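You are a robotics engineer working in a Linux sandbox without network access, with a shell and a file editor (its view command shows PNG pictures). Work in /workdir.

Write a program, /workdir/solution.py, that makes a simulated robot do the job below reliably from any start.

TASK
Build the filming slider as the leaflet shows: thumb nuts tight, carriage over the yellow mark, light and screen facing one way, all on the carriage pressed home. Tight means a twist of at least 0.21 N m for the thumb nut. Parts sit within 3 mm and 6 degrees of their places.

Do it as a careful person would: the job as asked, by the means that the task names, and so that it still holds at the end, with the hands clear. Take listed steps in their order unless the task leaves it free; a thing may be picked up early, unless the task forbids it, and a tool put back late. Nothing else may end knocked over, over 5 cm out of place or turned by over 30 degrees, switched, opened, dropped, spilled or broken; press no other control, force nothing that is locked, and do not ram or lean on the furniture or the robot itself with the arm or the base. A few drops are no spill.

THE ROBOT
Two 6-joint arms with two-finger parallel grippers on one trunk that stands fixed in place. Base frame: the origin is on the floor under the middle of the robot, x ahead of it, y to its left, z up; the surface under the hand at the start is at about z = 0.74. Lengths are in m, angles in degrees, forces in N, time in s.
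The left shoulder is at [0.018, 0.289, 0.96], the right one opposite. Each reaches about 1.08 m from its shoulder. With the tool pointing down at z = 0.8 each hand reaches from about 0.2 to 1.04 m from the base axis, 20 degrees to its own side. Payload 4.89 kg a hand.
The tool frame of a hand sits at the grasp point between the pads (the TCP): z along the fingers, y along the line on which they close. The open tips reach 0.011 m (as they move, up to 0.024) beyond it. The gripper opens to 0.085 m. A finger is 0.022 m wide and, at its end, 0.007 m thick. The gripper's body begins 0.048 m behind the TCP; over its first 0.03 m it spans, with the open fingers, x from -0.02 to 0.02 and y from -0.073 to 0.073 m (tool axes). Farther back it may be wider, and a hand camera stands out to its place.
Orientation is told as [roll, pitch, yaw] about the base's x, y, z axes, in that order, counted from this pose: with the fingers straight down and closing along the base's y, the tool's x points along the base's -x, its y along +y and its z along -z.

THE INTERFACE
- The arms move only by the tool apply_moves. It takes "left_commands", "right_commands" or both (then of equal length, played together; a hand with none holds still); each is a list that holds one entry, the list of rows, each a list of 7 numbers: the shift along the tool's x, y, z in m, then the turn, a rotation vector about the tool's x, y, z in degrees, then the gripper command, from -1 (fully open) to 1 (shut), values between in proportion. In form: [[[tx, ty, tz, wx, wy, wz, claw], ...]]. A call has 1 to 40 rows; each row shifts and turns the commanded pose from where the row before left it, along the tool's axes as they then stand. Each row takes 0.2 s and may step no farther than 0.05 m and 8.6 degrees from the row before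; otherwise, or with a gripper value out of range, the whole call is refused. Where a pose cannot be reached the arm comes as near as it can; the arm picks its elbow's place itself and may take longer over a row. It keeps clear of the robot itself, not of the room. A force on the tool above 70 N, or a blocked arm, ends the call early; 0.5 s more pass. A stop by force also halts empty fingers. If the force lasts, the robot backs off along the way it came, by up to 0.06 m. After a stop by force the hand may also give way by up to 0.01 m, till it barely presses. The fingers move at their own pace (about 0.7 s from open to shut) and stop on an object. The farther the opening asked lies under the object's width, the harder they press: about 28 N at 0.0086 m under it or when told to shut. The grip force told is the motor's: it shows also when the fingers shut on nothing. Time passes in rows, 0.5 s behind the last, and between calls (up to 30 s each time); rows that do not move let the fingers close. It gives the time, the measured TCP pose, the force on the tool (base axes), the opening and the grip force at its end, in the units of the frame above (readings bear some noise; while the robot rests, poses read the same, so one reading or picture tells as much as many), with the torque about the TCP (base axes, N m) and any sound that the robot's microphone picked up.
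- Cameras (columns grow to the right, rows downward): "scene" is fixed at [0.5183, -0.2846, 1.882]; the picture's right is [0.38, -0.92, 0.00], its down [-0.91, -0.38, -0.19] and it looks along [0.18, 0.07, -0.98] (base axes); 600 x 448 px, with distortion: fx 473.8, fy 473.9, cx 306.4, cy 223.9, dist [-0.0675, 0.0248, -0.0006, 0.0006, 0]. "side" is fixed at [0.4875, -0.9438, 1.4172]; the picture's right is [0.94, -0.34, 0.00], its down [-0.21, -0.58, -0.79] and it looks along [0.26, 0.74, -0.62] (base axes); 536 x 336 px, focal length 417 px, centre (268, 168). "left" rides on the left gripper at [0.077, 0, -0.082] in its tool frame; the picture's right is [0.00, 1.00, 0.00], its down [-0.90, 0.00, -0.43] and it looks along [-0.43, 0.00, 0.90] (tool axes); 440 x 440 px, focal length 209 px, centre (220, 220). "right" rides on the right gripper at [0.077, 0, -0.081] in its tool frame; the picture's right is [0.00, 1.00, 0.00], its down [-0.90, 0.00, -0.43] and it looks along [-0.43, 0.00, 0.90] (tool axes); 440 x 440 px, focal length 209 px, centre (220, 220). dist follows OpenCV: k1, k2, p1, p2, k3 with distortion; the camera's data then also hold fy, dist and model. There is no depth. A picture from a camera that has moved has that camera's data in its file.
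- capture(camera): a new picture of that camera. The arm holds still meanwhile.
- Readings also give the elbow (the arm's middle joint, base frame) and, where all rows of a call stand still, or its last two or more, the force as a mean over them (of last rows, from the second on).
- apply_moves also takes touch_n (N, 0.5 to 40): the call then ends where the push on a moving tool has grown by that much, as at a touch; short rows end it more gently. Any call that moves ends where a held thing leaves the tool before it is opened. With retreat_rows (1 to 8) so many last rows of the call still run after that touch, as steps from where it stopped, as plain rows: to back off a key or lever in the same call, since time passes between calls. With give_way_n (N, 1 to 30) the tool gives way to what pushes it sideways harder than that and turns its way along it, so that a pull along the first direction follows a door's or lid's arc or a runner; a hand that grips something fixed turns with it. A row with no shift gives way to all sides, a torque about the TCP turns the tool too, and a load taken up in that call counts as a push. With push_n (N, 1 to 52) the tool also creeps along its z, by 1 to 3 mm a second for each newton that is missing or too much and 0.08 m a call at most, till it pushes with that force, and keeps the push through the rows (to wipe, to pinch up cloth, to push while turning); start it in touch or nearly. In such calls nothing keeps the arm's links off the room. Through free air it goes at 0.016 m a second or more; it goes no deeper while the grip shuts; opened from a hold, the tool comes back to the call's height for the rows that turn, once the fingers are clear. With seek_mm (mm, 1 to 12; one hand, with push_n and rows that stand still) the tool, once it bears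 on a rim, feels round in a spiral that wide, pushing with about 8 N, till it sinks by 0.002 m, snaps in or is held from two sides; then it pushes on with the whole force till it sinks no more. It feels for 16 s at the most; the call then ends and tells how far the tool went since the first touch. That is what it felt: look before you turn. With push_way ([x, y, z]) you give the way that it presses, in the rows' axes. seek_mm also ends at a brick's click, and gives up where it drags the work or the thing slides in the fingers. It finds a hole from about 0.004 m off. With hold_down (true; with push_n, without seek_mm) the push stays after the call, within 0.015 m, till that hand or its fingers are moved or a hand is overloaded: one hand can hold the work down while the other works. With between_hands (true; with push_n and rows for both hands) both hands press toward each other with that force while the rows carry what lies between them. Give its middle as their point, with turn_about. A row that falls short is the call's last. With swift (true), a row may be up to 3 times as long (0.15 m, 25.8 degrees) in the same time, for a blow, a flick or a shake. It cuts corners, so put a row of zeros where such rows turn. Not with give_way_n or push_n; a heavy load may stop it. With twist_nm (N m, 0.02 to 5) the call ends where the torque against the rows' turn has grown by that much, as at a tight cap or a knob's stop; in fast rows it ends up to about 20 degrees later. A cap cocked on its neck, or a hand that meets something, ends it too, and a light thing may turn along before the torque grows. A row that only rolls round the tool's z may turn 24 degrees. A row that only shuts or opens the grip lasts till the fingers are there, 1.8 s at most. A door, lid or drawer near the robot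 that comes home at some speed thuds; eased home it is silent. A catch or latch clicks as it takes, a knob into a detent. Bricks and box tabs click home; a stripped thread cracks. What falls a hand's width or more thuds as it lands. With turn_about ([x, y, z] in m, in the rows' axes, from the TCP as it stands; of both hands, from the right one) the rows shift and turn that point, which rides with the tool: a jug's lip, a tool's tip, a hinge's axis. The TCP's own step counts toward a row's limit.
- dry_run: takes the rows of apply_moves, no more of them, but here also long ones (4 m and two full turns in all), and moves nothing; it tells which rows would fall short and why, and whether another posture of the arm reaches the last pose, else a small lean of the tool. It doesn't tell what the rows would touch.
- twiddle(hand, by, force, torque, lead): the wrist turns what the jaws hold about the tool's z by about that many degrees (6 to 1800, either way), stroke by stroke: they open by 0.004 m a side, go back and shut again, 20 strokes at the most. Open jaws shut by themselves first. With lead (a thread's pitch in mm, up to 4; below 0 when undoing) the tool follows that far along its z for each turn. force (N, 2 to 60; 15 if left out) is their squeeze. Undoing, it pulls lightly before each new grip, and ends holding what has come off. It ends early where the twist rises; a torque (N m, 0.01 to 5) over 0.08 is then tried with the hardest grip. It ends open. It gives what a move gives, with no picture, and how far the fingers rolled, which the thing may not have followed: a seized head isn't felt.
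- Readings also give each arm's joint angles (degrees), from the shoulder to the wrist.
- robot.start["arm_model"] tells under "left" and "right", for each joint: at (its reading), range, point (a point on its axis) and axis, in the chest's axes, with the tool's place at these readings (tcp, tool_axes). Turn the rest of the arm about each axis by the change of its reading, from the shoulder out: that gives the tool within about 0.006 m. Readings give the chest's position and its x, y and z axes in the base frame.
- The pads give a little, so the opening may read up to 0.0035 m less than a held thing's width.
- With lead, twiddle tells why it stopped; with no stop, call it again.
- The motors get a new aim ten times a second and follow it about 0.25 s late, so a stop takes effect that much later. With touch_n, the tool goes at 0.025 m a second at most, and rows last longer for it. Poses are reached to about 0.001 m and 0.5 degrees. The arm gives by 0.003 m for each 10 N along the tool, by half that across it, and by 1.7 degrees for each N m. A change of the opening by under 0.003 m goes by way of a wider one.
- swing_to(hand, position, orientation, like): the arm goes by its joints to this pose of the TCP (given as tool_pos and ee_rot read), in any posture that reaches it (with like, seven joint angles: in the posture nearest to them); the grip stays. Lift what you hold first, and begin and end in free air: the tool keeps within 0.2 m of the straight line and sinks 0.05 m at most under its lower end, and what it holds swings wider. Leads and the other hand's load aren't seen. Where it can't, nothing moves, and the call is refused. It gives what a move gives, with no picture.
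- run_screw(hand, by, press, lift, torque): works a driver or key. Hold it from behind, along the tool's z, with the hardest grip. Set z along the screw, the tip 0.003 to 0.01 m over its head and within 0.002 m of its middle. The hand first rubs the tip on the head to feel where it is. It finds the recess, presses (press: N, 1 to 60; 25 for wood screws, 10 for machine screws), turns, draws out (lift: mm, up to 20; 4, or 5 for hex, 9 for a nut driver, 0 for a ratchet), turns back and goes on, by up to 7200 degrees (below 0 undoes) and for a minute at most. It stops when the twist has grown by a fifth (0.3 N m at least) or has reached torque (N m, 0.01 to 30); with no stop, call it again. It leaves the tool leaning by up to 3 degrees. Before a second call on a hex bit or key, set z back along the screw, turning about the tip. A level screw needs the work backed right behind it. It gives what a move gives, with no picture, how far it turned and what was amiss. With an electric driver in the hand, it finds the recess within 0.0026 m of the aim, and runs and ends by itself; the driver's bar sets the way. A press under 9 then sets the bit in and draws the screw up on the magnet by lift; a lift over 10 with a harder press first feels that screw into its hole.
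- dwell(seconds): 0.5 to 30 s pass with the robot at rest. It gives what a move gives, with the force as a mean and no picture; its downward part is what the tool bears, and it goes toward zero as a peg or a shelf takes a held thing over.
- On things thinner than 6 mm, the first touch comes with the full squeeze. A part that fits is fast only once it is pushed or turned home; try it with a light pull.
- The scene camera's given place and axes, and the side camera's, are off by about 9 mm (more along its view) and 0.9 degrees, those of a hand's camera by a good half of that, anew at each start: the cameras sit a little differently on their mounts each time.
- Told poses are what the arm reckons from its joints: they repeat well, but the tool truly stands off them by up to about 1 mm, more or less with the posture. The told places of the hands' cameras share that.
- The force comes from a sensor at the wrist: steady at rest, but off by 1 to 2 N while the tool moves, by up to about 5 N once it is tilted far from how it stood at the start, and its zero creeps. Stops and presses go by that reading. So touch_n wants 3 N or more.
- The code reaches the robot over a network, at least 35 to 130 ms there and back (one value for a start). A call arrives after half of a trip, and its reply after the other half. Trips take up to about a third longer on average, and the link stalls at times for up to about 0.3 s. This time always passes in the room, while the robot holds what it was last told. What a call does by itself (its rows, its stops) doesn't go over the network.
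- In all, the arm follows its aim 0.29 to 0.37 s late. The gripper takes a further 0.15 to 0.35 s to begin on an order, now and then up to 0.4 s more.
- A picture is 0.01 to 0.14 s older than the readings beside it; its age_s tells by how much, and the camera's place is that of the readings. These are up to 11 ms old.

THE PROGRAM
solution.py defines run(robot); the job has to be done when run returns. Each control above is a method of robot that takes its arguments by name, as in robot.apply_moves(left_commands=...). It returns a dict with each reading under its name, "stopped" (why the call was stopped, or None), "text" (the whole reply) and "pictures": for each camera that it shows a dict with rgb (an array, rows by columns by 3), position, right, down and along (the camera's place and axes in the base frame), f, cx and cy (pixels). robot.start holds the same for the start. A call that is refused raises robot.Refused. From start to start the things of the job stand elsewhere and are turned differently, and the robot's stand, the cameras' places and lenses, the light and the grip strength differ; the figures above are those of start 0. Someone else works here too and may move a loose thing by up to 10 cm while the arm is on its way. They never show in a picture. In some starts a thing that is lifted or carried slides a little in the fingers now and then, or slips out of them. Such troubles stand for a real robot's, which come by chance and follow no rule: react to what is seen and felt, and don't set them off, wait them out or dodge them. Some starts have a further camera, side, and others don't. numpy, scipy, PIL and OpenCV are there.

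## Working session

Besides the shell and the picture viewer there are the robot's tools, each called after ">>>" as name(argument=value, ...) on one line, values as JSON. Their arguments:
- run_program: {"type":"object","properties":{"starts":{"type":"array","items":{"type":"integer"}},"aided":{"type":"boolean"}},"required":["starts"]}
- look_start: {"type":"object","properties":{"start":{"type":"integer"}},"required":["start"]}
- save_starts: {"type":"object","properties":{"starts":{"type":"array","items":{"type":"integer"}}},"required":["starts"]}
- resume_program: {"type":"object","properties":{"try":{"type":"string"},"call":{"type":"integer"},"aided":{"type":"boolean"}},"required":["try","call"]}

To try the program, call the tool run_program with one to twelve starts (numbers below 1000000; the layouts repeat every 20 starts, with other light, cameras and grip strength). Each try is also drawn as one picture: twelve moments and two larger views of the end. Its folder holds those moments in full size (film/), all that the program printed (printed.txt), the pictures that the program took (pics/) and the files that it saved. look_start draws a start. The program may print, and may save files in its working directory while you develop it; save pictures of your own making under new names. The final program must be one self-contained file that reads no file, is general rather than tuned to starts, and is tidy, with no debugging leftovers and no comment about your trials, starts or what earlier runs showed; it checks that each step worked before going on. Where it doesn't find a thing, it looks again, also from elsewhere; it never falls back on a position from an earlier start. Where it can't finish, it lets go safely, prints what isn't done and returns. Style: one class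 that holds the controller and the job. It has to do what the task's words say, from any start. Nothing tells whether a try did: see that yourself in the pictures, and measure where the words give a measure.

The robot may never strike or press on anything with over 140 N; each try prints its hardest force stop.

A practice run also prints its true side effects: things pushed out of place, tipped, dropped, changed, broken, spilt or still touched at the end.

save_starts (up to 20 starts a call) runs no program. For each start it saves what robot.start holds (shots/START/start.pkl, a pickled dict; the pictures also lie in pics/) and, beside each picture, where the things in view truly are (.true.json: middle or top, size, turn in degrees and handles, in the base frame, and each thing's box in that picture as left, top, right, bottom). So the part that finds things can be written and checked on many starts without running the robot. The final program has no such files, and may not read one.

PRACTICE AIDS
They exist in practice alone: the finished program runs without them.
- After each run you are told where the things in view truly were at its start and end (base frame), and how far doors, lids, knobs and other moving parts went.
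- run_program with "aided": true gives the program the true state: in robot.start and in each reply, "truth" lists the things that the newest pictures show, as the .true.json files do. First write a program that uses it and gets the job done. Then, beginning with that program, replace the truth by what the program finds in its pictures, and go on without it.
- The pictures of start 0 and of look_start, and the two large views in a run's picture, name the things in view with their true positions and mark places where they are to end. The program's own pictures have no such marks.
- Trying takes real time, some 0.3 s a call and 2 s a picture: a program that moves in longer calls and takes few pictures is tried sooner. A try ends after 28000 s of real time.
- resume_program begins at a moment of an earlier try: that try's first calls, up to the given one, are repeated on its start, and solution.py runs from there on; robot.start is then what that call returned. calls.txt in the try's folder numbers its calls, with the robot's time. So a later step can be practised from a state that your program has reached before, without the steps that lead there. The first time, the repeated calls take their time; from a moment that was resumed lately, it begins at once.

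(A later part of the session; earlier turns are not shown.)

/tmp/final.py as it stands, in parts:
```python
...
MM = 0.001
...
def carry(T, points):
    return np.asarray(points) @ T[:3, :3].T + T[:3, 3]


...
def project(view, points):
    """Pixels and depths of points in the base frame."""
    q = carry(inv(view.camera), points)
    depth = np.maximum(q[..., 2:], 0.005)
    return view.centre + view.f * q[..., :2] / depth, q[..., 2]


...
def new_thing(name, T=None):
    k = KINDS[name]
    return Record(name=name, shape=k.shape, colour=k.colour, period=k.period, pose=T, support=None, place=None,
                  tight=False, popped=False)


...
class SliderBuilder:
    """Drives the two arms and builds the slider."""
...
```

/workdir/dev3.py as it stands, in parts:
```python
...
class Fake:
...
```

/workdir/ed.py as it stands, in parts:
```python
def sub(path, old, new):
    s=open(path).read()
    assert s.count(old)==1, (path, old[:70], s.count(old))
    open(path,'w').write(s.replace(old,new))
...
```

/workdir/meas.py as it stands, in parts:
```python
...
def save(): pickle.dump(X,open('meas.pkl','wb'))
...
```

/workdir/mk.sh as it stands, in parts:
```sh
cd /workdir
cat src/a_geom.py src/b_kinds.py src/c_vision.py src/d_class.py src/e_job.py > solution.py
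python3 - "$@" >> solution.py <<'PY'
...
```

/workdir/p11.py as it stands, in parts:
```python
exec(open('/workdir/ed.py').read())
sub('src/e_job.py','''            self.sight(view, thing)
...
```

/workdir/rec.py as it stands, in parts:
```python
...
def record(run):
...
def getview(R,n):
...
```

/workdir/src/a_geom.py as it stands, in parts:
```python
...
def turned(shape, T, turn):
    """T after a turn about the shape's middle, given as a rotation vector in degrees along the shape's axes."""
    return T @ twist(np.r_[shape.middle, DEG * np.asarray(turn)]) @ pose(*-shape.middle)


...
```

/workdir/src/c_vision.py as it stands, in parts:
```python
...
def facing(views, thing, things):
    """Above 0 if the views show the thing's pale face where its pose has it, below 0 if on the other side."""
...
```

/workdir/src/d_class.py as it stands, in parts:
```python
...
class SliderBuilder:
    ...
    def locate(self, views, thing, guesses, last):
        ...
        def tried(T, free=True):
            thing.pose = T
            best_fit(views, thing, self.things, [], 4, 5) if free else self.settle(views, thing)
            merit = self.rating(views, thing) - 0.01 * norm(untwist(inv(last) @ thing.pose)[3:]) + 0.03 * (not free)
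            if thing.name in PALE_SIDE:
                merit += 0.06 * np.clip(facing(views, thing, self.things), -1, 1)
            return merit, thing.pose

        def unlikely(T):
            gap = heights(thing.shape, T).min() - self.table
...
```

```bash
cd /workdir && cat src/b_kinds.py && grep -n "def facing" -A32 src/c_vision.py && grep -n "def colour_maps" -A22 src/c_vision.py && cat tloc.py
```

```text
# ------------------------------------------------------------------------------------ the kit

def kind(colour, period, grips=(), spare=(), **geometry):
    """A kind of thing.  Its origin is the middle of its underside and x runs along the slider.

    period is the turn after which it looks the same (0 if it is round).  The grips serve to fit it,
    the spare ones to move it on the table and to turn it over.
    """
    return Record(colour=colour, period=period, grips=grips, spare=spare, shape=make_shape(**geometry))


def pinch(yaw, width, tip, aside=0, lean=0):
    """A grip from above: the tool's yaw and lean against the thing; in millimetres the width there,
    the height of the fingertips and their offset toward the camera."""
    return Record(yaw=yaw, width=width * MM, tip=tip * MM, aside=aside * MM, lean=lean)


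def across(axis, width, z, x=0, y=0):
    """A grip from any side that closes along one of the thing's axes on a point; in millimetres."""
    turn = {"x": (0, 0, 90), "y": (0, 0, 0), "z": (90, 0, 0)}[axis]
    return Record(frame=twist(np.r_[MM * np.array([x, y, z]), DEG * np.array(turn)]), width=width * MM)


SIDES = (-1, 1)
KINDS = {
    "bed": kind("plain", 180,
                boxes=[box(356, 109.4, 3.5, 12.2)] + [box(2.6, 90, 12.2, 14.8, x=137.3 * s) for s in SIDES]
                + [box(6, 12, 12.2, 34, x=174.3 * s, y=28 * t) for s in SIDES for t in SIDES],
                rods=[rod(5.3, 12.2, 60.3, x=155 * s) for s in SIDES],
                lines=[((4 * s, -54, 12.3), (4 * s, 54, 12.3)) for s in SIDES]),
    "saddle": kind("blue", 180, [pinch(90, 30, 6)],
                   [across("x", 30, 9), across("z", 20, 10), across("x", 30, 6, y=33)],
                   boxes=[box(30, 90.4, 0, 12), box(30, 40, 12, 19.8)]
                   + [box(30, 8.4, 12, 19.4, y=41 * s) for s in SIDES],
                   holes=[rod(7.4, 0, 19.8)]),
    "rail": kind("plain", 180, [pinch(0, 15, 2.5)], [across("y", 15, 7.5), across("y", 15, 7.5, x=60)],
                 rods=[rod(14.4, -169, 169, y=7.5, axis=0)]),
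    "clamp": kind("red", 180, [pinch(90, 30, 2.5)],
                  [across("x", 30, 6), across("z", 12, 6), across("x", 30, 7, y=33)],
                  boxes=[box(30, 90, 4, 12.2), box(30, 39, 0, 4)] + [box(30, 8.2, 0, 4, y=40.9 * s) for s in SIDES],
                  holes=[rod(7.4, 0, 12.2)]),
    "nut": kind("plain", 0, [pinch(0, 27.5, 5)], [across("y", 27.5, 10.5)],
                rods=[rod(14, 0, 4.5), rod(27.5, 4.5, 16.6)], holes=[rod(6.3, 0, z) for z in (0, 16.6)]),
    "carriage": kind("plain", 180, [pinch(0, 20, 18.7), pinch(90, 32, 18.7)],
                     [across("y", 20, 23), across("x", 32, 23), across("y", 40, 3), across("z", 29, 14.4)],
                     boxes=[box(95.4, 91.4, 8.6, 17.5), box(31.8, 20, 17.5, 28.8), box(95.4, 40, 0, 8.6)]
                     + [box(95.4, 9, 0, 8.6, y=41.2 * s) for s in SIDES]),
    "riser": kind("red", 180, [pinch(0, 36, 6), pinch(90, 50, 6)],
                  [across("y", 36, 12), across("x", 50, 10), across("z", 35, 17.5)],
                  boxes=[box(49.7, 36, 0, 23.5), box(31.8, 19.8, 23.5, 35)]),
    "cradle": kind("plain", 180, [pinch(0, 36, 3, 9, -8)],
                   [across("y", 36, 7), across("x", 13, 64, x=81.25), across("y", 24, 60, x=81.25)],
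                   boxes=[box(49.6, 35.6, 0, 13), box(175.5, 23.6, 13, 19)]
                   + [box(13, 23.6, 19, 92, x=81.25 * s) for s in SIDES]
                   + [box(8.25, 7.3, 19, 46.5, x=70.625 * s, y=8.15 * t) for s in SIDES for t in SIDES],
                   rods=[rod(7.6, 92, 101.5, x=81 * s) for s in SIDES]),
    "phone": kind("plain", 360, [pinch(0, 8, 48)],
                  [across("y", 8, 35.2), across("z", 70.4, 35.2)] + [across("y", 8, z) for z in (12, 58)]
                  + [across("z", 70.4, 35.2, x=x) for x in (-30, 30, -58, 58)],
                  boxes=[box(146, 7.8, 0, 70.4)]),
    "bar": kind("blue", 360, [pinch(0, 24, 2)],
                [across("y", 24, 5.5), across("x", 18, 16.5, x=-35), across("z", 11, 5.5)]
                + [across("y", 24, 5.5, x=70 * s) for s in SIDES],
                boxes=[box(179.8, 23.9, 0, 11), box(18, 10.3, 11, 22.2, x=-35)], rods=[rod(8.6, 11, 23, x=35)],
                holes=[rod(9, 0, 11, x=81 * s) for s in SIDES]),
    "light": kind("plain", 360, [pinch(0, 22, 28), pinch(90, 56, 28)],
                  [across("y", 22, 33), across("x", 56, 30), across("y", 26, 7)],
                  boxes=[box(31.5, 26, 0, 13), box(55.4, 21.4, 13, 52)]),
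    "microphone": kind("plain", 0, [pinch(0, 18, 31)], [across("y", 28, 14), across("y", 18, 42)],
                       rods=[rod(27.8, 0, 25.2), rod(17.9, 25.2, 55)]),
    "windscreen": kind("orange", 0, [pinch(0, 34, 14)], [across("y", 34, 20)],
                       rods=[rod(33.8, 0, 38.5), rod(26, 43.5, 44)], holes=[rod(19, 0, 0)]),
    "rack": kind(None, 180, boxes=[box(200, 14, 0, 4)] + [box(20, 68, 0, 12, x=107 * s) for s in SIDES]),
    "stand": kind(None, 180, boxes=[box(85, 21, 0, 19.2, y=14.6 * s) for s in SIDES]),
    "tower": kind(None, 180, boxes=[box(180, 28, 50, 170 + 25 * k) for k in range(3)]),
    "leaflet": kind("paper", 360, boxes=[box(426, 307, -4, 0, y=153.5)]),
    "prop": kind(None, 360, boxes=[box(426, 180 - 25 * k, 0, 44 * k, y=90 + 12.5 * k) for k in range(1, 7)]),
}
LEAFLET_SLOPE = twist([0, 0, 0, 60 * DEG, 0, 0])
PALE_SIDE = {"phone": 1, "light": -1}
HOLDERS = {"rail": "rack", "phone": "stand"}
HOLDER_HEIGHT = 0.004
FACES = np.array([(0, 0, 0), (0, 90, 0), (0, -90, 0), (90, 0, 0), (-90, 0, 0), (180, 0, 0)])


def fingertip(opening):
    """How far the fingertips reach beyond the TCP at an opening."""
    return 0.024 - 0.06 + np.sqrt(0.06 ** 2 - (opening / 2 - 0.005) ** 2)


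@lru_cache(maxsize=None)
def gripper_shape(opening_mm):
    """The fingers and the palm in the tool's frame."""
    half, tip = opening_mm / 2, fingertip(opening_mm * MM) / MM
    boxes = [box(44, 76, -92, -64), box(36, 40, -64, -45)]
    for near, far, width, low, high in ((half, half + 7.5, 22, tip - 38, tip),
                                        (half + 7.5, half + 14, 15, tip - 38, tip - 6),
                                        (half, half + 18, 28, tip - 50, tip - 36),
                                        (half + 18, half + 30, 28, tip - 56, tip - 41),
                                        (0.7 * half + 2, 0.65 * half + 46, 39, -60, tip - 50),
                                        (0.3 * half + 4, 0.27 * half + 62, 39, -92, -60)):
        boxes += [box(width, far - near, low, high, y=s * (near + far) / 2) for s in SIDES]
    return make_shape(boxes)


HAND_BODY = make_shape([box(32, 26, -113, -81, x=82), box(26, 32, -118, -81, x=-41), box(36, 12, -122, -102, x=50)],
                       [rod(76, -200, -92)])
FINGER_LINES = (((11, 49.2, 7), (11, 49.2, -22)), ((11, 44.1, 7), (11, 44.1, -22)), ((11, 44, 7.6), (11, 48.5, 7.6)),
                ((7, 42.3, 10), (-7, 42.3, 10)), ((-11, 42.6, 6), (-11, 42.6, -20)),
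                ((11, 44.6, -26.5), (11, 48.8, -26.5)))
FINGER_EDGES = make_shape(lines=[np.array(line) * (1, s, 1) for line in FINGER_LINES for s in SIDES])
CAMERA_AT = np.array([0.0769, 0, -0.0815])
SIGHT = np.array([-0.37, 0, 0.93])
FULL_OPENING = 0.085
GAP = 0.011


def with_turns(name, T, width, key, cost):
    """A grasp, and those that differ from it only by a turn after which the thing looks the same."""
    return [Record(pose=pose(yaw=turn) @ T @ pose(z=-fingertip(width)), width=width, key=key, cost=cost)
            for turn in range(0, 360, KINDS[name].period or 20)]


@lru_cache(maxsize=None)
def fitting_grasps(name):
    """Ways to hold a part so that it can be put on: the tool's pose in its frame, the width there and a cost."""
    flips = (0, 180) if KINDS[name].period == 360 else (0,)
    leans = (0,) if name == "nut" else (0, -12, 12, -22, 22, -32, 32)
    grasps = []
    for (rank, grip), flip, lean in product(enumerate(KINDS[name].grips), flips, leans):
        height = grip.tip + 0.011 * abs(np.sin((grip.lean + lean) * DEG))
        tips = pose(yaw=grip.yaw + flip) @ hand_pose([-grip.aside, 0, height], 0, grip.lean + lean)
        grasps += with_turns(name, tips, grip.width, (rank, flip, lean), 1.5 * rank)
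    return grasps


@lru_cache(maxsize=None)
def spare_grasps(name):
    """Ways to hold a part from all sides; the more of the pads lies on it, the less they cost."""
    shape, grasps = KINDS[name].shape, []
    pad = MM * np.mgrid[-10:11:2, 0:1, -17:0:2].reshape(3, -1).T
    for (rank, grip), flip, lean, depth in product(enumerate(KINDS[name].spare), (0, 180), np.arange(0, 360, 7.5),
                                                   (-7, -3.5, -1.5, 3, 9)):
        tips = grip.frame @ hand_pose([0, 0, 0], flip, lean) @ pose(z=depth * MM)
        cover = min(inside(shape, carry(tips, pad + (0, s * (grip.width / 2 - MM), 0))).mean() for s in SIDES)
        T, width = tips @ pose(z=-fingertip(grip.width)), round(grip.width / MM)
        bodies = ((gripper_shape(width + 4), 0.0008), (gripper_shape(width + 12), 0.0008), (HAND_BODY, 0.012))
        if cover > 0.08 and not any(touching(body, T, shape, np.eye(4), margin) for body, margin in bodies):
            grasps += with_turns(name, tips, grip.width, (rank, flip, lean, depth), 1.5 * rank + 1.5 / cover)
    return grasps


def level_grasps(thing):
    """Ways to take a thing that leans on something: from above, with the fingers closing level on its outline."""
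    points = carry(thing.pose, np.vstack([thing.shape.points, thing.shape.probes]))
    middle, flattest = carry(thing.pose, thing.shape.middle), thing.pose[:3, np.abs(thing.pose[2, :3]).argmin()]
    grasps = []
    for turn, along, depth in product(range(0, 360, 90), (0, -0.4, 0.4, -0.7, 0.7), range(0, 24, 2)):
        tips = hand_pose(middle, np.arctan2(flattest[1], flattest[0]) / DEG + turn)
        tips = tips @ pose(along * thing.shape.radius, 0, depth * MM)
        x, y, z = carry(inv(tips), points).T
        between = y[(np.abs(x) < 0.011) & (z < 0)]
        if len(between) and 0.7 * np.ptp(y) < np.ptp(between) < FULL_OPENING - GAP:
            width = np.ptp(between)
            T = inv(thing.pose) @ tips @ pose(y=between.min() + width / 2, z=-fingertip(width))
            grasps.append(Record(pose=T, width=width, key=(turn, along, depth), cost=12 * abs(along) - depth))
    return grasps
444:def facing(views, thing, things):
445-    """Above 0 if the views show the thing's pale face where its pose has it, below 0 if on the other side."""
446-    low, high = thing.shape.boxes[-1]
447-    vote = 0.0
448-    for view in views:
449-        eye = view.camera[:3, 3]
450-        side = np.sign(carry(inv(thing.pose), eye)[1])
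451-        points = carry(thing.pose, [[x * high[0], side * high[1], low[2] + z * (high[2] - low[2])]
452-                                    for x in np.linspace(-0.5, 0.5, 5) for z in (0.45, 0.6, 0.75)])
453-        sight = eye - points.mean(0)
454-        square = abs(sight @ thing.pose[:3, 1]) / norm(sight)
455-        pixels = np.round(project(view, points)[0]).astype(int)
456-        seen = (pixels >= 0).all(1) & (pixels < view.open.shape[::-1]).all(1)
457-        for other in things:
458-            if other is not thing:
459-                seen &= ~hides(other.shape, carry(inv(other.pose), points), carry(inv(other.pose), eye))
460-        column, row = pixels[seen].T
461-        pale = (2 * view.colours["pale"][row, column] - 1) * view.open[row, column]
462-        vote += ramp(square, 0.2, 0.5) * side * PALE_SIDE[thing.name] * pale.sum() / len(points)
463-    return vote
64:def colour_maps(tint):
65-    """How surely each pixel has each colour, from its tint against the table's."""
66-    red, yellow, bright = np.moveaxis(tint, 2, 0)
67-    blue = ramp(red, -0.25, -0.5) * ramp(yellow, -0.2, -0.4)
68-    grey = ramp(red + yellow, -0.08, -0.26)
69-    dark = ramp(bright, -0.5, -0.9) * ramp(red, 0.12, 0.04)
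70-    return {"blue": blue,
71-            "red": ramp(red, 0.25, 0.65) * ramp(yellow, 0.45, 0.25),
72-            "orange": ramp(red, 0.12, 0.28) * ramp(yellow, 0.25, 0.5),
73-            "yellow": ramp(red, 0.25, 0.15) * ramp(yellow, 0.15, 0.4),
74-            "plain": np.maximum(grey, dark) * (1 - blue),
75-            "pale": ramp(bright, -0.6, -0.3),
76-            "paper": ramp(red + yellow, -0.1, -0.22) * ramp(bright, 0.0, 0.2) * (1 - blue)}
77-
78-
79-def visible_edges(view, thing, things):
80-    """The thing's edge points that the view shows: in the base frame, as pixels, and their normals."""
81-    eye = view.camera[:3, 3]
82-    local_eye = carry(inv(thing.pose), eye)
83-    points, tangents = edges_from(thing.shape, local_eye)
84-    seen = ~hides(thing.shape, points, local_eye)
85-    points, tangents = carry(thing.pose, points[seen]), tangents[seen] @ thing.pose[:3, :3].T
86-    pixels, depth = project(view, points)
__name__='x'
exec(open('/workdir/st.py').read())
import re
def episodes(pats):
    for pat in pats:
      for d in sorted(glob.glob('/workdir/runs/%s*'%pat)):
        if not os.path.exists(d+'/record.pkl') or not os.path.exists(d+'/log.txt'): continue
        looks=[]; name=None
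        for l in open(d+'/log.txt'):
            m=re.match(r'   #(\d+) look',l)
            if m: looks.append(int(m.group(1)))
            elif l.startswith('hunt'):
                name=l.split()[1]; g=re.findall(r'\(([^)]*)\)',l); last=np.array(g[-1].split(),float)
            elif l.startswith('located'):
                g=re.findall(r'\(([^)]*)\)',l); w=l.split()
                if len(g)<2: continue
                yield os.path.basename(d),name,looks[-3:],last,float(w[1]),float(w[2]),np.array(g[0].split(),float),np.array(g[1].split(),float),w[-1]
if 'list' in sys.argv:
    for e in episodes(sys.argv[2:]): print(e[0],e[1],e[2],'%.2f %.2f'%e[4:6],np.round(e[6],3),np.round(e[7],2),e[8][:8])
else:
    only=[a[5:] for a in sys.argv if a.startswith('name=')]
    maxn=int(([a[2:] for a in sys.argv if a.startswith('n=')] or [999])[0])
    verbose='v' in sys.argv
    cache={}; cnt={}
    for run,name,looks,last,r0,a0,mid,row,gap in episodes([a for a in sys.argv[1:] if a[0]=='0']):
        if r0<0.2 or a0<0.6 or (only and name not in only[0].split(',')): continue
        cnt[run]=cnt.get(run,0)+1
        if cnt[run]>maxn: continue
        if run not in cache: cache={run:record(run)}
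        R=cache[run]
        b=SliderBuilder(Fake(int(run.split('start')[1]))); b.table=R['table']
        vs=[getview(R,n) for n in looks]; views=[v for v,_ in vs]; b.things=[t for t in vs[0][1]]
        fits=[]; b.note=lambda *a: fits.append(a)
        thing=new_thing(name); lastT=pose(*last)
        t0=time.process_time()
        b.locate(views,thing,[lastT]+fallen_poses(views,thing,b.things,b.table,np.r_[mid[:2],b.table+0.02]),lastT)
        m=carry(thing.pose,thing.shape.middle); new=thing.pose[2,:3]
        same=norm(m-mid)<0.004 and (abs(new[2]-row[2])<0.1)
        top=sorted(fits[-1][1],key=lambda f:-f[0])
        rival=next((f for f in top if abs(f[1][2]-top[0][1][2])>0.3),None)
        print('  ' if same else '!!',run,name,looks[0],'old %.2f %.2f'%(r0,a0),np.round(row,2),gap[:7],'new %.2f %.2f'%(b.rating(views,thing),agreement(views,thing,b.things)),np.round(new,2),'%.1f'%top[0][2],'d%.1f'%(1000*norm(m-mid)),'lead %.2f'%(top[0][0]-rival[0]) if rival else '', '%.0fs'%(time.process_time()-t0),flush=True)
        if verbose:
            for f in top: print('        %.2f'%f[0],np.round(f[1],2),'%.1f'%f[2])
```

```bash
cd /workdir && cat st.py && cat rec.py && python3 tloc.py list 02 | grep phone
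```

```text
__name__='x'
exec(open('/workdir/rec.py').read())
def state(run,call=None):
    R=record(run); n=int(run.split('start')[1])
    call=max(R['states']) if call is None else call
    b=SliderBuilder(Fake(n)); b.note=lambda *a:None
    b.__dict__.update({k:v for k,v in pickle.loads(R['states'][call]).items() if k!='note'})
    b.things=[t for t in b.things if t.name!="junk"]
    for t in b.things+b.lost: t.shape=KINDS[t.name].shape; t.tight=getattr(t,"tight",True); t.popped=getattr(t,"popped",False)
    return b,R
exec(open('/workdir/dev3.py').read())
import os
np.set_printoptions(suppress=True,precision=2,linewidth=170)
def record(run):
    d=sorted(glob.glob(f'/workdir/runs/{run}*'))[0]
    R=pickle.load(open(d+'/record.pkl','rb'))
    files=sorted(f for f in glob.glob(d+'/pics/*.png') if not os.path.basename(f).startswith('000_'))
    files.sort(key=lambda f:int(os.path.basename(f).split('_')[0]))
    files=[f for f in files if 'left' in f or 'right' in f]
    files=files[-len(R["views"]):]
    R['by']={r['n']:dict(r,file=f) for r,f in zip(R['views'],files)}
    return R
_tint={}
def getview(R,n):
    r=R['by'][n]; rgb=np.array(Image.open(r['file']).convert('RGB'))
    v=Record(name='#%d %s'%(n,r['held'] or ''),hand=r['hand'],told=r['told'],camera=r['told']@R['mounts'][r['hand']],rgb=rgb,channels=edge_channels(rgb),f=r['f'],centre=r['centre'],tool=r['tool'],gripper=gripper_shape(round(r['opening']/MM)),opening=r['opening'],held=r['held'])
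    v.open=~grow(silhouette(v,v.gripper,v.tool),6)
    t=tints(rgb); tt=table_tint(t,v.open)
    if tt is not None: _tint[v.hand]=tt
    v.colours=colour_maps(t-_tint[v.hand])
    things=[new_thing(name,T) for name,T in r['things'] if name!='junk']
    return v,things
if __name__=='__main__':
    a=sys.argv[1:]
    opt=dict(x.split('=') for x in a if '=' in x); a=[x for x in a if '=' not in x]
    R=record(a[0]); ims=[]
    half=float(opt.get('half',220)); N=int(opt.get('N',560)); c=np.array(eval(opt.get('c','220,220')))
    for n in a[1:]:
        v,things=getview(R,int(n))
        show=[t for t in things if t.name not in ('leaflet','prop')]
        if 'raw' in opt: show=[new_thing('nut',pose(z=9))]
        ims.append(overlay(v,show,things,half=half,centre=c,N=N))
    sheet(ims,'/workdir/v/r.png',int(opt.get('cols',3)))
021_start1 phone [128, 130, 132] 0.66 0.77 [ 0.93 -0.4   0.74] [ 0. -1. -0.] -5.5e-13
021_start4 microphone [201, 203, 205] 0.56 0.73 [0.69 0.23 0.75] [-0.  1. -0.] 1.528e-1
021_start5 microphone [60, 62, 64] 0.47 0.76 [0.63 0.06 0.76] [ 1. -0.  0.] -1.307e-
021_start5 microphone [93, 95, 97] 0.46 0.75 [0.64 0.05 0.76] [-0.  1.  0.] -1.711e-
021_start5 phone [149, 151, 153] 0.21 0.56 [ 1.1  -0.65  0.77] [0.07 0.79 0.61] -0.00203
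021_start5 phone [155, 157, 159] 0.43 0.79 [ 0.66 -0.16  0.79] [-0.    0.01  1.  ] 0.01263
021_start5 microphone [215, 217, 219] 0.39 0.72 [0.62 0.07 0.77] [ 0. -0.  1.] 1.493e-1
021_start6 microphone [60, 62, 64] 0.07 0.26 [0.25 0.43 0.75] [1. 0. 0.] 8.993e-1
021_start6 microphone [67, 69, 71] 0.45 0.84 [0.64 0.04 0.77] [ 0.06 -1.    0.  ] 0.01325
021_start6 phone [157, 159, 161] 0.65 0.79 [ 0.8  -0.29  0.75] [-0.01 -0.95 -0.31] -0.00116
023_start14 microphone [559, 561, 563] 0.06 0.25 [0.35 0.4  0.77] [-0.08  0.31 -0.95] 5.257e-0
023_start14 microphone [566, 568, 570] 0.30 0.57 [ 0.61 -0.21  0.8 ] [-0.97  0.24  0.03] 0.0452
023_start14 microphone [572, 574, 576] 0.26 0.49 [ 0.62 -0.2   0.81] [-0.47 -0.58  0.66] 0.03613
023_start14 microphone [595, 597, 599] 0.04 0.20 [0.31 0.44 0.77] [-0.  0.  1.] -1.554e-
023_start14 microphone [602, 604, 606] 0.28 0.54 [ 0.61 -0.21  0.8 ] [-0.98  0.18  0.04] 0.04834
023_start14 microphone [608, 610, 612] 0.32 0.56 [ 0.63 -0.24  0.8 ] [-0.19  0.98  0.08] 0.04201
023_start14 microphone [637, 639, 641] 0.05 0.25 [0.35 0.4  0.77] [-0.31 -0.02 -0.95] -0.00057
023_start14 microphone [644, 646, 648] 0.15 0.27 [ 0.63 -0.24  0.8 ] [-1.   -0.02  0.05] 0.04157
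023_start14 microphone [650, 652, 654] 0.31 0.60 [ 0.62 -0.24  0.8 ] [-0.42 -0.91  0.02] 0.04516
023_start14 microphone [677, 679, 681] 0.06 0.26 [0.35 0.4  0.77] [ 0.08 -0.27 -0.96] -0.00156
023_start14 microphone [684, 686, 688] 0.15 0.29 [ 0.63 -0.24  0.79] [-0.98  0.01 -0.18] 0.0382
023_start14 microphone [690, 692, 694] 0.24 0.49 [ 0.62 -0.24  0.8 ] [-0.96  0.26  0.05] 0.0428
023_start14 microphone [713, 715, 717] 0.06 0.28 [0.35 0.4  0.77] [-0.23 -0.16 -0.96] -0.00064
023_start14 microphone [720, 722, 724] 0.19 0.37 [ 0.63 -0.24  0.79] [-0.98 -0.01 -0.19] 0.03887
023_start14 microphone [726, 728, 730] 0.26 0.50 [ 0.62 -0.24  0.8 ] [-0.96  0.26  0.06] 0.04253
029_start79 phone [371, 373, 375] 0.70 0.81 [ 0.68 -0.45  0.75] [-0.01  0.97 -0.25] 0.000154
029_start79 phone [396, 398, 400] 0.51 0.70 [ 0.62 -0.41  0.81] [-1. -0.  0.] 4.807e-1
029_start79 phone [420, 422, 424] 0.49 0.75 [ 0.62 -0.41  0.78] [-0. -0.  1.] -5.772e-
```

```bash
cd /workdir && python3 rec.py 029_start79 371 373 375 396 398 400 420 422 424 half=130 N=400 raw=1 cols=3 && cat fin.py
```

```text
# contact sheet of the last hand picture of each run
import sys,glob,os
from PIL import Image, ImageDraw
import numpy as np
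ims=[]
for pat in sys.argv[1:]:
  for d in sorted(glob.glob('/workdir/runs/%s*'%pat)):
    fs=[f for f in glob.glob(d+'/pics/*.png') if 'left' in f or 'right' in f]
    f=max(fs,key=lambda f:int(os.path.basename(f).split('_')[0]))
    im=Image.open(f).convert('RGB').rotate(180).crop((90,100,350,330)).resize((416,368),Image.LANCZOS)
    im=Image.fromarray((255*(np.array(im)/255.)**0.7).astype(np.uint8))
    ImageDraw.Draw(im).text((4,4),os.path.basename(d),fill=(255,255,0)); ims.append(np.array(im))
while len(ims)%4: ims.append(np.zeros_like(ims[0]))
Image.fromarray(np.vstack([np.hstack(ims[i:i+4]) for i in range(0,len(ims),4)])).save('/workdir/v/fin.png')
```

View /workdir/v/r.png

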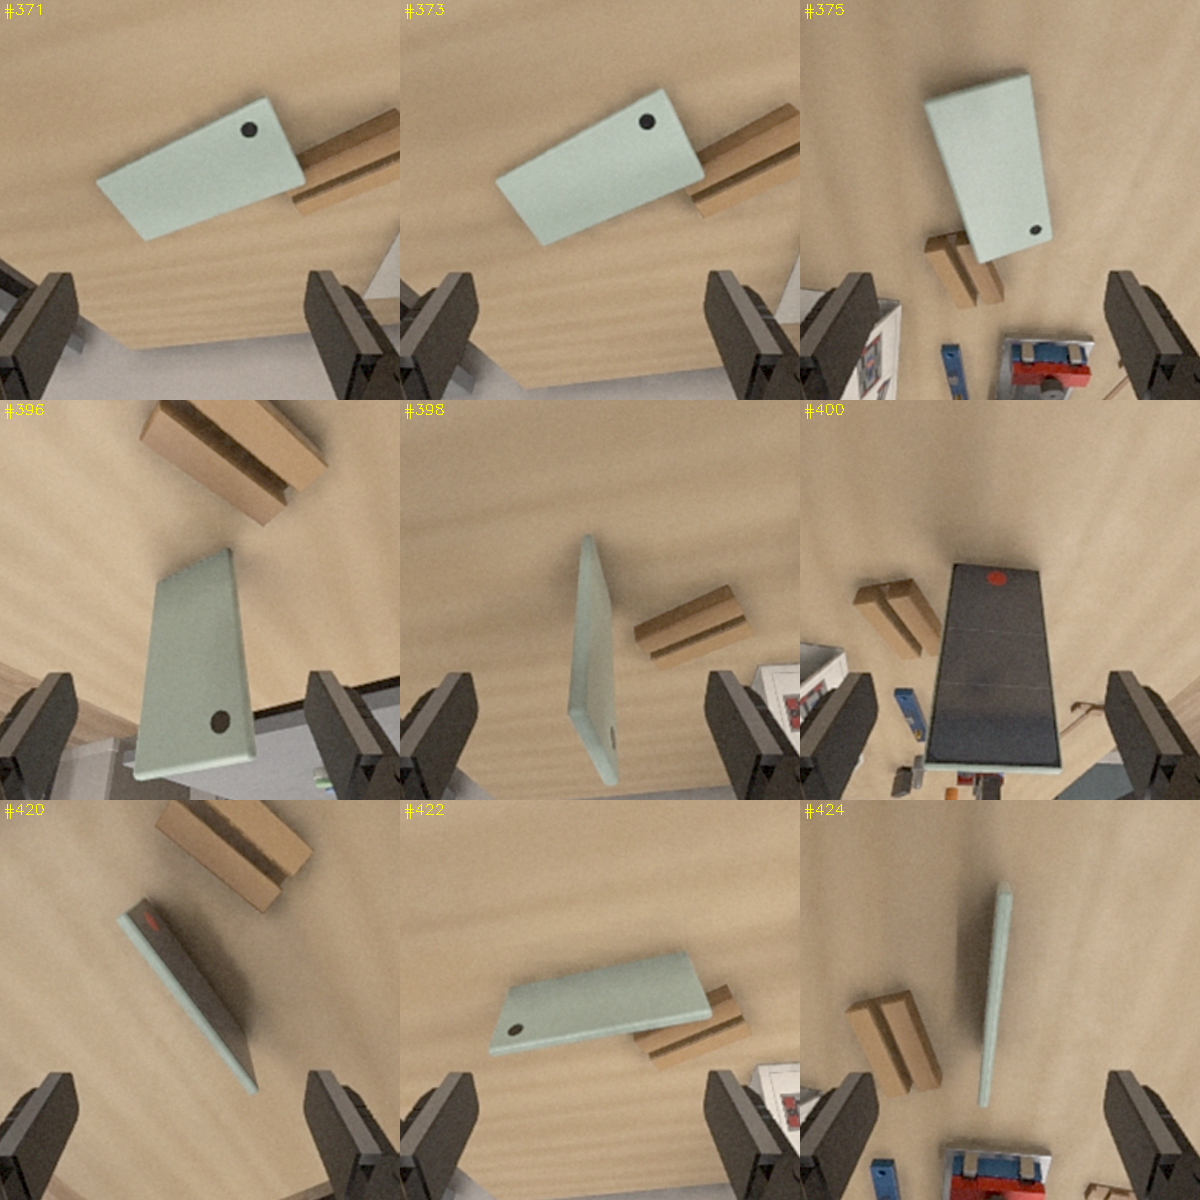

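```bash
cd /workdir && cat > t33.py <<'EOF'
__name__='x'
exec(open('/workdir/st.py').read())
import sys
out=[]
for run,looks in (('029_start79',(371,373,375)),('029_start79',(396,398,400)),('029_start79',(420,422,424)),('021_start1',(128,130,132)),('021_start6',(157,159,161))):
    R=record(run)
    b=SliderBuilder(Fake(int(run.split('start')[1]))); b.table=R['table']; b.note=lambda *a:None
    vs=[getview(R,n) for n in looks]; views=[v for v,_ in vs]; b.things=[t for t in vs[0][1]]
    nxt=min(n for n in R['by'] if n>looks[-1])
    T=[T for name,T in R['by'][nxt]['things'] if name=='phone'][0]
    thing=new_thing('phone',T)
    row=[]
    for v in views:
        side=np.sign(carry(inv(T),v.camera[:3,3])[1])
        X,Z=np.meshgrid(np.arange(-80,80,0.5),np.arange(75,-5,-0.5))
        P=np.c_[X.ravel(),np.full(X.size,3.9*side),Z.ravel()]*MM
        px=project(v,carry(T,P))[0].astype(np.float32)
        im=cv2.remap(v.rgb,px[:,0].reshape(X.shape),px[:,1].reshape(X.shape),cv2.INTER_LINEAR)
        cv2.putText(im,'%s %s y%+d'%(run,v.name,side),(4,12),0,0.4,(255,255,0))
        for x in (-59,59): cv2.drawMarker(im,(2*(x+80),2*(75-35)),(0,255,0),0,8)
        row.append(im)
    out.append(np.hstack(row))
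Image.fromarray(np.vstack(out)).save('/workdir/v/r.png')
EOF
python3 t33.py
```

```text
(no output)
```

View /workdir/v/r.png

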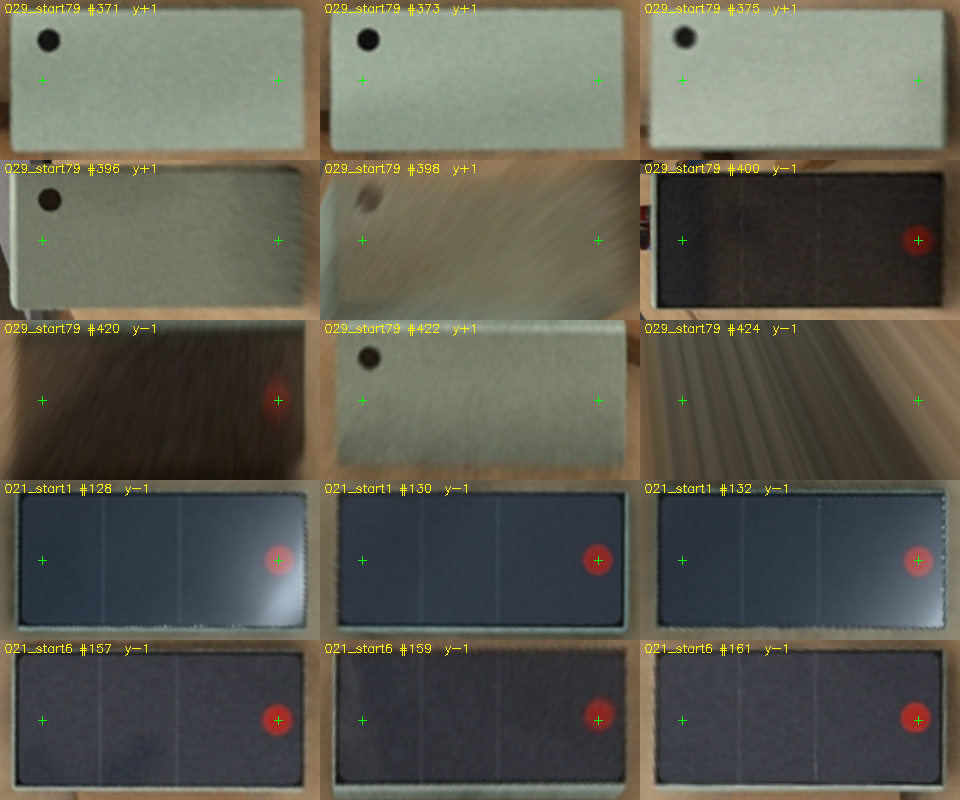

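```bash
cd /workdir && sed -n 1,62p src/c_vision.py && cat ed.py && sed -n 1,30p src/a_geom.py
```

```text
# ----------------------------------------------------------------------------------- pictures

def ramp(value, zero, one):
    return np.clip((value - zero) / (one - zero), 0, 1)


def project(view, points):
    """Pixels and depths of points in the base frame."""
    q = carry(inv(view.camera), points)
    depth = np.maximum(q[..., 2:], 0.005)
    return view.centre + view.f * q[..., :2] / depth, q[..., 2]


def on_plane(view, pixels, height):
    """Where the rays through pixels meet a level plane."""
    pixels = np.asarray(pixels, float)
    ray = np.concatenate([(pixels - view.centre) / view.f, np.ones_like(pixels[..., :1])], -1) @ view.camera[:3, :3].T
    return view.camera[:3, 3] + ray * (height - view.camera[2, 3]) / np.minimum(ray[..., 2:], -1e-3)


def silhouette(view, shape, T, size=None, origin=(0, 0)):
    """The mask of a shape in a view, or in a window of it."""
    mask = np.zeros(view.rgb.shape[:2] if size is None else size, np.uint8)
    for hull in shape.hulls:
        pixels, depth = project(view, carry(T, hull))
        if depth.min() > 0.005:
            corners = cv2.convexHull(np.round((pixels - origin) * 8).astype(np.int32))
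            cv2.fillConvexPoly(mask, corners, 255, cv2.LINE_8, 3)
    return mask > 0


def grow(mask, pixels):
    return cv2.dilate(mask.astype(np.uint8), cv2.getStructuringElement(cv2.MORPH_ELLIPSE, (2 * pixels + 1,) * 2)) > 0


def edge_channels(rgb):
    """Brightness and two colour differences, in which edges are sought."""
    level = 60 * (rgb.astype(np.float32) / 90) ** 1.5
    red, green, blue = cv2.split(level)
    return cv2.merge([(red + green + blue) / 3, 0.7 * (red - blue), 0.7 * (green - (red + blue) / 2)])


def tints(rgb):
    """Red against green, green against blue and the brightness, all as logarithms."""
    red, green, blue = cv2.split(np.log(cv2.GaussianBlur(rgb.astype(np.float32), (0, 0), 0.6) + 8))
    return np.dstack([red - green, green - blue, green])


def table_tint(tint, mask):
    """The tint of the table: the commonest warm colour among the masked pixels."""
    pixels = tint[mask][::3]
    warm = pixels[(pixels[:, 1] > 0.12) & (pixels[:, 1] < 0.55) & (np.abs(pixels[:, 0] - 0.15) < 0.3)]
    if len(warm) < 300:
        return None
    middle = np.median(warm, 0)
    for spread in (0.08, 0.05, 0.03):
        near = warm[norm((warm - middle) * (1, 1, 0.15), axis=1) < spread]
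        middle = near.mean(0) if len(near) else middle
    return middle

def sub(path, old, new):
    s=open(path).read()
    assert s.count(old)==1, (path, old[:70], s.count(old))
    open(path,'w').write(s.replace(old,new))
def between(path, start, end, new):
    s=open(path).read()
    assert s.count(start)==1, (path,start,s.count(start))
    a=s.index(start); b=s.index(end,a+1) if end else len(s)
    open(path,'w').write(s[:a]+new+s[b:])
"""Builds the filming slider with two arms.

Every part is described by a few boxes and cylinders.  These shapes are fitted to the edges in the
hand cameras' pictures: to calibrate the cameras, to find the parts on the table, to see how a part
sits in the fingers and to see where it has to go.  Parts are set down by touch, pressed or screwed
home, and looked at again before the next step.  Lengths are in metres unless a shape gives them in
millimetres; poses are 4 x 4 matrices in the base frame.
"""
from functools import lru_cache, partial
from itertools import islice, product
from operator import itemgetter
from types import SimpleNamespace as Record

import cv2
import numpy as np
from numpy.linalg import inv, norm
from scipy.spatial.transform import Rotation

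MM = 0.001
DEG = np.pi / 180
HANDS = ("left", "right")


# ------------------------------------------------------------------------------------ poses

def pose(x=0.0, y=0.0, z=0.0, yaw=0.0):
    """An upright pose, turned by yaw degrees about z."""
    return twist([x, y, z, 0, 0, yaw * DEG])
```

```bash
cd /workdir && cp -r src src_old3 && cat > p12.py <<'EOF'
exec(open('/workdir/ed.py').read())
sub('src/b_kinds.py','''PALE_SIDE = {"phone": 1, "light": -1}
''','''PALE_SIDE = {"phone": 1, "light": -1}
# The phone's button and lens: a colour, whether the mark has or lacks it, and its place in millimetres.
PHONE_MARKS = (("red", 1, (59, -3.9, 35.2)), ("pale", -1, (-55.5, 3.9, 55.5)))
''')
s=open('src/c_vision.py').read().rstrip('\n')
s+='''


def right_way_up(views, phone):
    """Above 0 if the views show the phone's marks where its pose has them, below 0 if it is upside down."""
    vote = 0.0
    for view, (colour, sign, at) in product(views, PHONE_MARKS):
        if at[1] * carry(inv(phone.pose), view.camera[:3, 3])[1] > 0:
            for way, T in ((1, phone.pose), (-1, turned(phone.shape, phone.pose, (0, 180, 0)))):
                pixel = project(view, carry(T, MM * np.array(at)))[0]
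                vote += way * sign * cv2.getRectSubPix(np.float32(view.colours[colour]), (1, 1), tuple(pixel)).item()
    return vote
'''
open('src/c_vision.py','w').write(s)
sub('src/d_class.py','''                merit += 0.06 * np.clip(facing(views, thing, self.things), -1, 1)
''','''                merit += 0.06 * np.clip(facing(views, thing, self.things), -1, 1)
            if thing.name == "phone":
                merit += 0.05 * np.clip(right_way_up(views, thing), -1, 1)
''')
EOF
python3 p12.py && grep -n "def turned" -A6 src/a_geom.py && cat dev3.py | head -30 && cat mk.sh
```

```text
162:def turned(shape, T, turn):
163-    """T after a turn about the shape's middle, given as a rotation vector in degrees along the shape's axes."""
164-    return T @ twist(np.r_[shape.middle, DEG * np.asarray(turn)]) @ pose(*-shape.middle)
165-
166-
167-def levelled(shape, T, level):
168-    """The pose nearest to T in which the shape lies square on a level surface."""
import json,glob,sys,pickle,time
exec(open('/workdir/dev2.py').read())
exec(compile(open('/workdir/src/d_class.py').read()+open('/workdir/src/e_job.py').read(),'class','exec'))
class Fake:
    def __init__(s,n): s.start=pickle.load(open(f'/workdir/shots/{n%20}/start.pkl','rb'))
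def truth(n):
    T={}
    for f in glob.glob(f'/workdir/shots/{n%20}/pics/*.true.json'):
        for t in json.load(open(f))['things']: T[(t['name'],tuple(t['centre']))]=t
    return list(T.values())
def mkview(b,d,opening=85):
    v=Record(**d); v.camera=v.told@b.mounts[v.hand]; v.channels=edge_channels(v.rgb); v.gripper=gripper_shape(opening)
    v.open=~grow(silhouette(v,v.gripper,v.tool),6)
    t=tints(v.rgb); tt=table_tint(t,v.open)
    if tt is not None: b.tint[v.hand]=tt
    v.colours=colour_maps(t-b.tint[v.hand]); return v
def offline(n,run='006'):
    b=SliderBuilder(Fake(n))
    bed,ds=pickle.load(open(f'/workdir/runs/{run}_start{n}/survey.pkl','rb'))
    b.bed.pose=bed; b.things=[b.bed]; b.note=lambda *a:None
    return b,[mkview(b,d) for d in ds]
def report(b,n):
    tr=truth(n); out=[]
    for t in b.things:
        c=[x for x in tr if NAMES.get(x['name'])==t.name]
        m=carry(t.pose,t.shape.middle)
        if not c: out.append('%s %s %.0f'%(t.name,np.round(m,3),yaw_of(t.pose))); continue
        x=min(c,key=lambda x:norm(m[:2]-x['centre'][:2]))
        out.append('%s %s y%.1f r%.2f'%(t.name,np.round((m-x['centre'])*1000,1),wrap(yaw_of(t.pose)-x['yaw'],t.period or 1) if t.period else 0,getattr(t,'score',0)))
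    print('\n'.join(out))
cd /workdir
cat src/a_geom.py src/b_kinds.py src/c_vision.py src/d_class.py src/e_job.py > solution.py
python3 - "$@" >> solution.py <<'PY'
import sys,glob,pickle,base64
if len(sys.argv)>2:
    R=pickle.load(open(sorted(glob.glob('/workdir/runs/%s*'%sys.argv[1]))[0]+'/record.pkl','rb'))
    print('RESUME = %r'%base64.b64encode(R['states'][int(sys.argv[2])]))
else: print('RESUME = None')
import os
print('STOP = %s'%os.environ.get('STOP','None'))
print('BIAS = %s'%os.environ.get('BIAS','None'))
print('DROP = %s'%os.environ.get('DROP','None'))
print('TEST = %s'%os.environ.get('TEST','None'))
PY
cat src/z_dev.py >> solution.py
python3 -c "import ast;ast.parse(open('/workdir/solution.py').read())"
```

```bash
cd /workdir && python3 tloc.py 021_start1 021_start5 021_start6 029_start79 name=phone v 2>&1 | tail -70
```

```text
   021_start1 phone 128 old 0.66 0.77 [ 0. -1. -0.] -5.5e-1 new 0.65 0.77 [ 0. -1. -0.] -0.0 d0.1  16s
        0.76 [ 0. -1. -0.] -0.0
        0.69 [-0. -1.  0.] -0.0
        0.66 [0. 1. 0.] -0.0
        0.59 [ 0. -1.  0.] 4.0
        0.55 [-0.  1. -0.] -0.0
        0.50 [-0. -1. -0.] 4.0
        0.47 [ 0.  1. -0.] 4.0
        0.38 [-0.  1.  0.] 4.0
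   021_start5 phone 155 old 0.43 0.79 [-0.    0.01  1.  ] 0.01263 new 0.43 0.79 [-0.    0.01  1.  ] 12.5 d0.1 lead 0.11 17s
        0.53 [-0.    0.01  1.  ] 12.5
        0.41 [ 0.    0.01 -1.  ] 12.5
        0.36 [ 0.   -0.01  1.  ] 12.5
        0.34 [-0.   -0.01 -1.  ] 12.5
        0.08 [-0.  0.  1.] 4.0
        0.07 [-0. -0. -1.] -0.0
        0.06 [-0. -0.  1.] 0.0
        0.05 [ 0.  0. -1.] 4.0
        -0.04 [-0.  0.  1.] -0.0
        -0.05 [ 0. -0.  1.] 4.0
        -0.06 [-0. -0. -1.] 4.0
        -0.06 [ 0.  0. -1.] -0.0
   021_start6 phone 157 old 0.65 0.79 [-0.01 -0.95 -0.31] -0.0011 new 0.65 0.79 [-0.01 -0.95 -0.31] -1.2 d0.1 lead 0.10 16s
        0.74 [-0.01 -0.95 -0.31] -1.2
        0.64 [ 0.01 -0.95  0.31] -1.2
        0.62 [ 0. -1.  0.] 0.0
        0.59 [-0. -1. -0.] 4.0
        0.58 [ 0.01  0.95 -0.31] -1.2
        0.57 [-0.01  0.95  0.31] -1.2
        0.52 [-0. -1. -0.] 0.0
        0.50 [-0.  1.  0.] 0.0
        0.48 [ 0. -1.  0.] 4.0
        0.46 [ 0.  1. -0.] 4.0
        0.40 [ 0.  1. -0.] 0.0
        0.37 [-0.  1.  0.] 4.0
   029_start79 phone 371 old 0.70 0.81 [-0.01  0.97 -0.25] 0.00015 new 0.70 0.81 [-0.01  0.97 -0.25] 0.2 d0.0 lead 0.10 16s
        0.78 [-0.01  0.97 -0.25] 0.2
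        0.68 [0.01 0.97 0.25] 0.2
        0.62 [-0.01 -0.97  0.25] 0.2
        0.61 [ 0.01 -0.97 -0.25] 0.2
        0.46 [-0.  1.  0.] 0.0
        0.44 [ 0.  1. -0.] 4.0
        0.36 [ 0.  1. -0.] 0.0
        0.34 [-0.  1.  0.] 4.0
        0.29 [-0. -1. -0.] 0.0
        0.29 [ 0. -1.  0.] 0.0
        0.27 [ 0. -1.  0.] 4.0
        0.27 [-0. -1. -0.] 4.0
   029_start79 phone 396 old 0.51 0.70 [-1. -0.  0.] 4.807e- new 0.51 0.70 [-1. -0.  0.] 0.0 d0.0  16s
        0.63 [-1. -0.  0.] 0.0
        0.53 [ 1. -0.  0.] 0.0
        0.46 [-1. -0.  0.] 4.0
        0.45 [1. 0. 0.] 0.0
        0.45 [-1.  0.  0.] 0.0
        0.36 [ 1. -0. -0.] 4.0
        0.28 [-1.  0. -0.] 4.0
        0.28 [1. 0. 0.] 4.0
   029_start79 phone 420 old 0.49 0.75 [-0. -0.  1.] -5.772e new 0.49 0.75 [-0. -0.  1.] -0.0 d0.0 lead 0.12 16s
        0.61 [-0. -0.  1.] -0.0
        0.50 [ 0. -0. -1.] -0.0
        0.48 [0. 0. 1.] 4.0
        0.45 [-0.  0. -1.] -0.0
        0.42 [0. 0. 1.] -0.0
        0.37 [-0.  0. -1.] 4.0
        0.32 [ 0. -0. -1.] 4.0
        0.28 [-0. -0.  1.] 4.0
```

```bash
cd /workdir && python3 mkfinal.py /workdir/solution.py && cp solution.py final_v2.py && grep -n "open(\|pickle\|note(\|checkpoint\|truth\|DEV" solution.py; python3 -c "import solution"
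```

```text
1976 lines; long: []
used once: ['run', '__init__']
```

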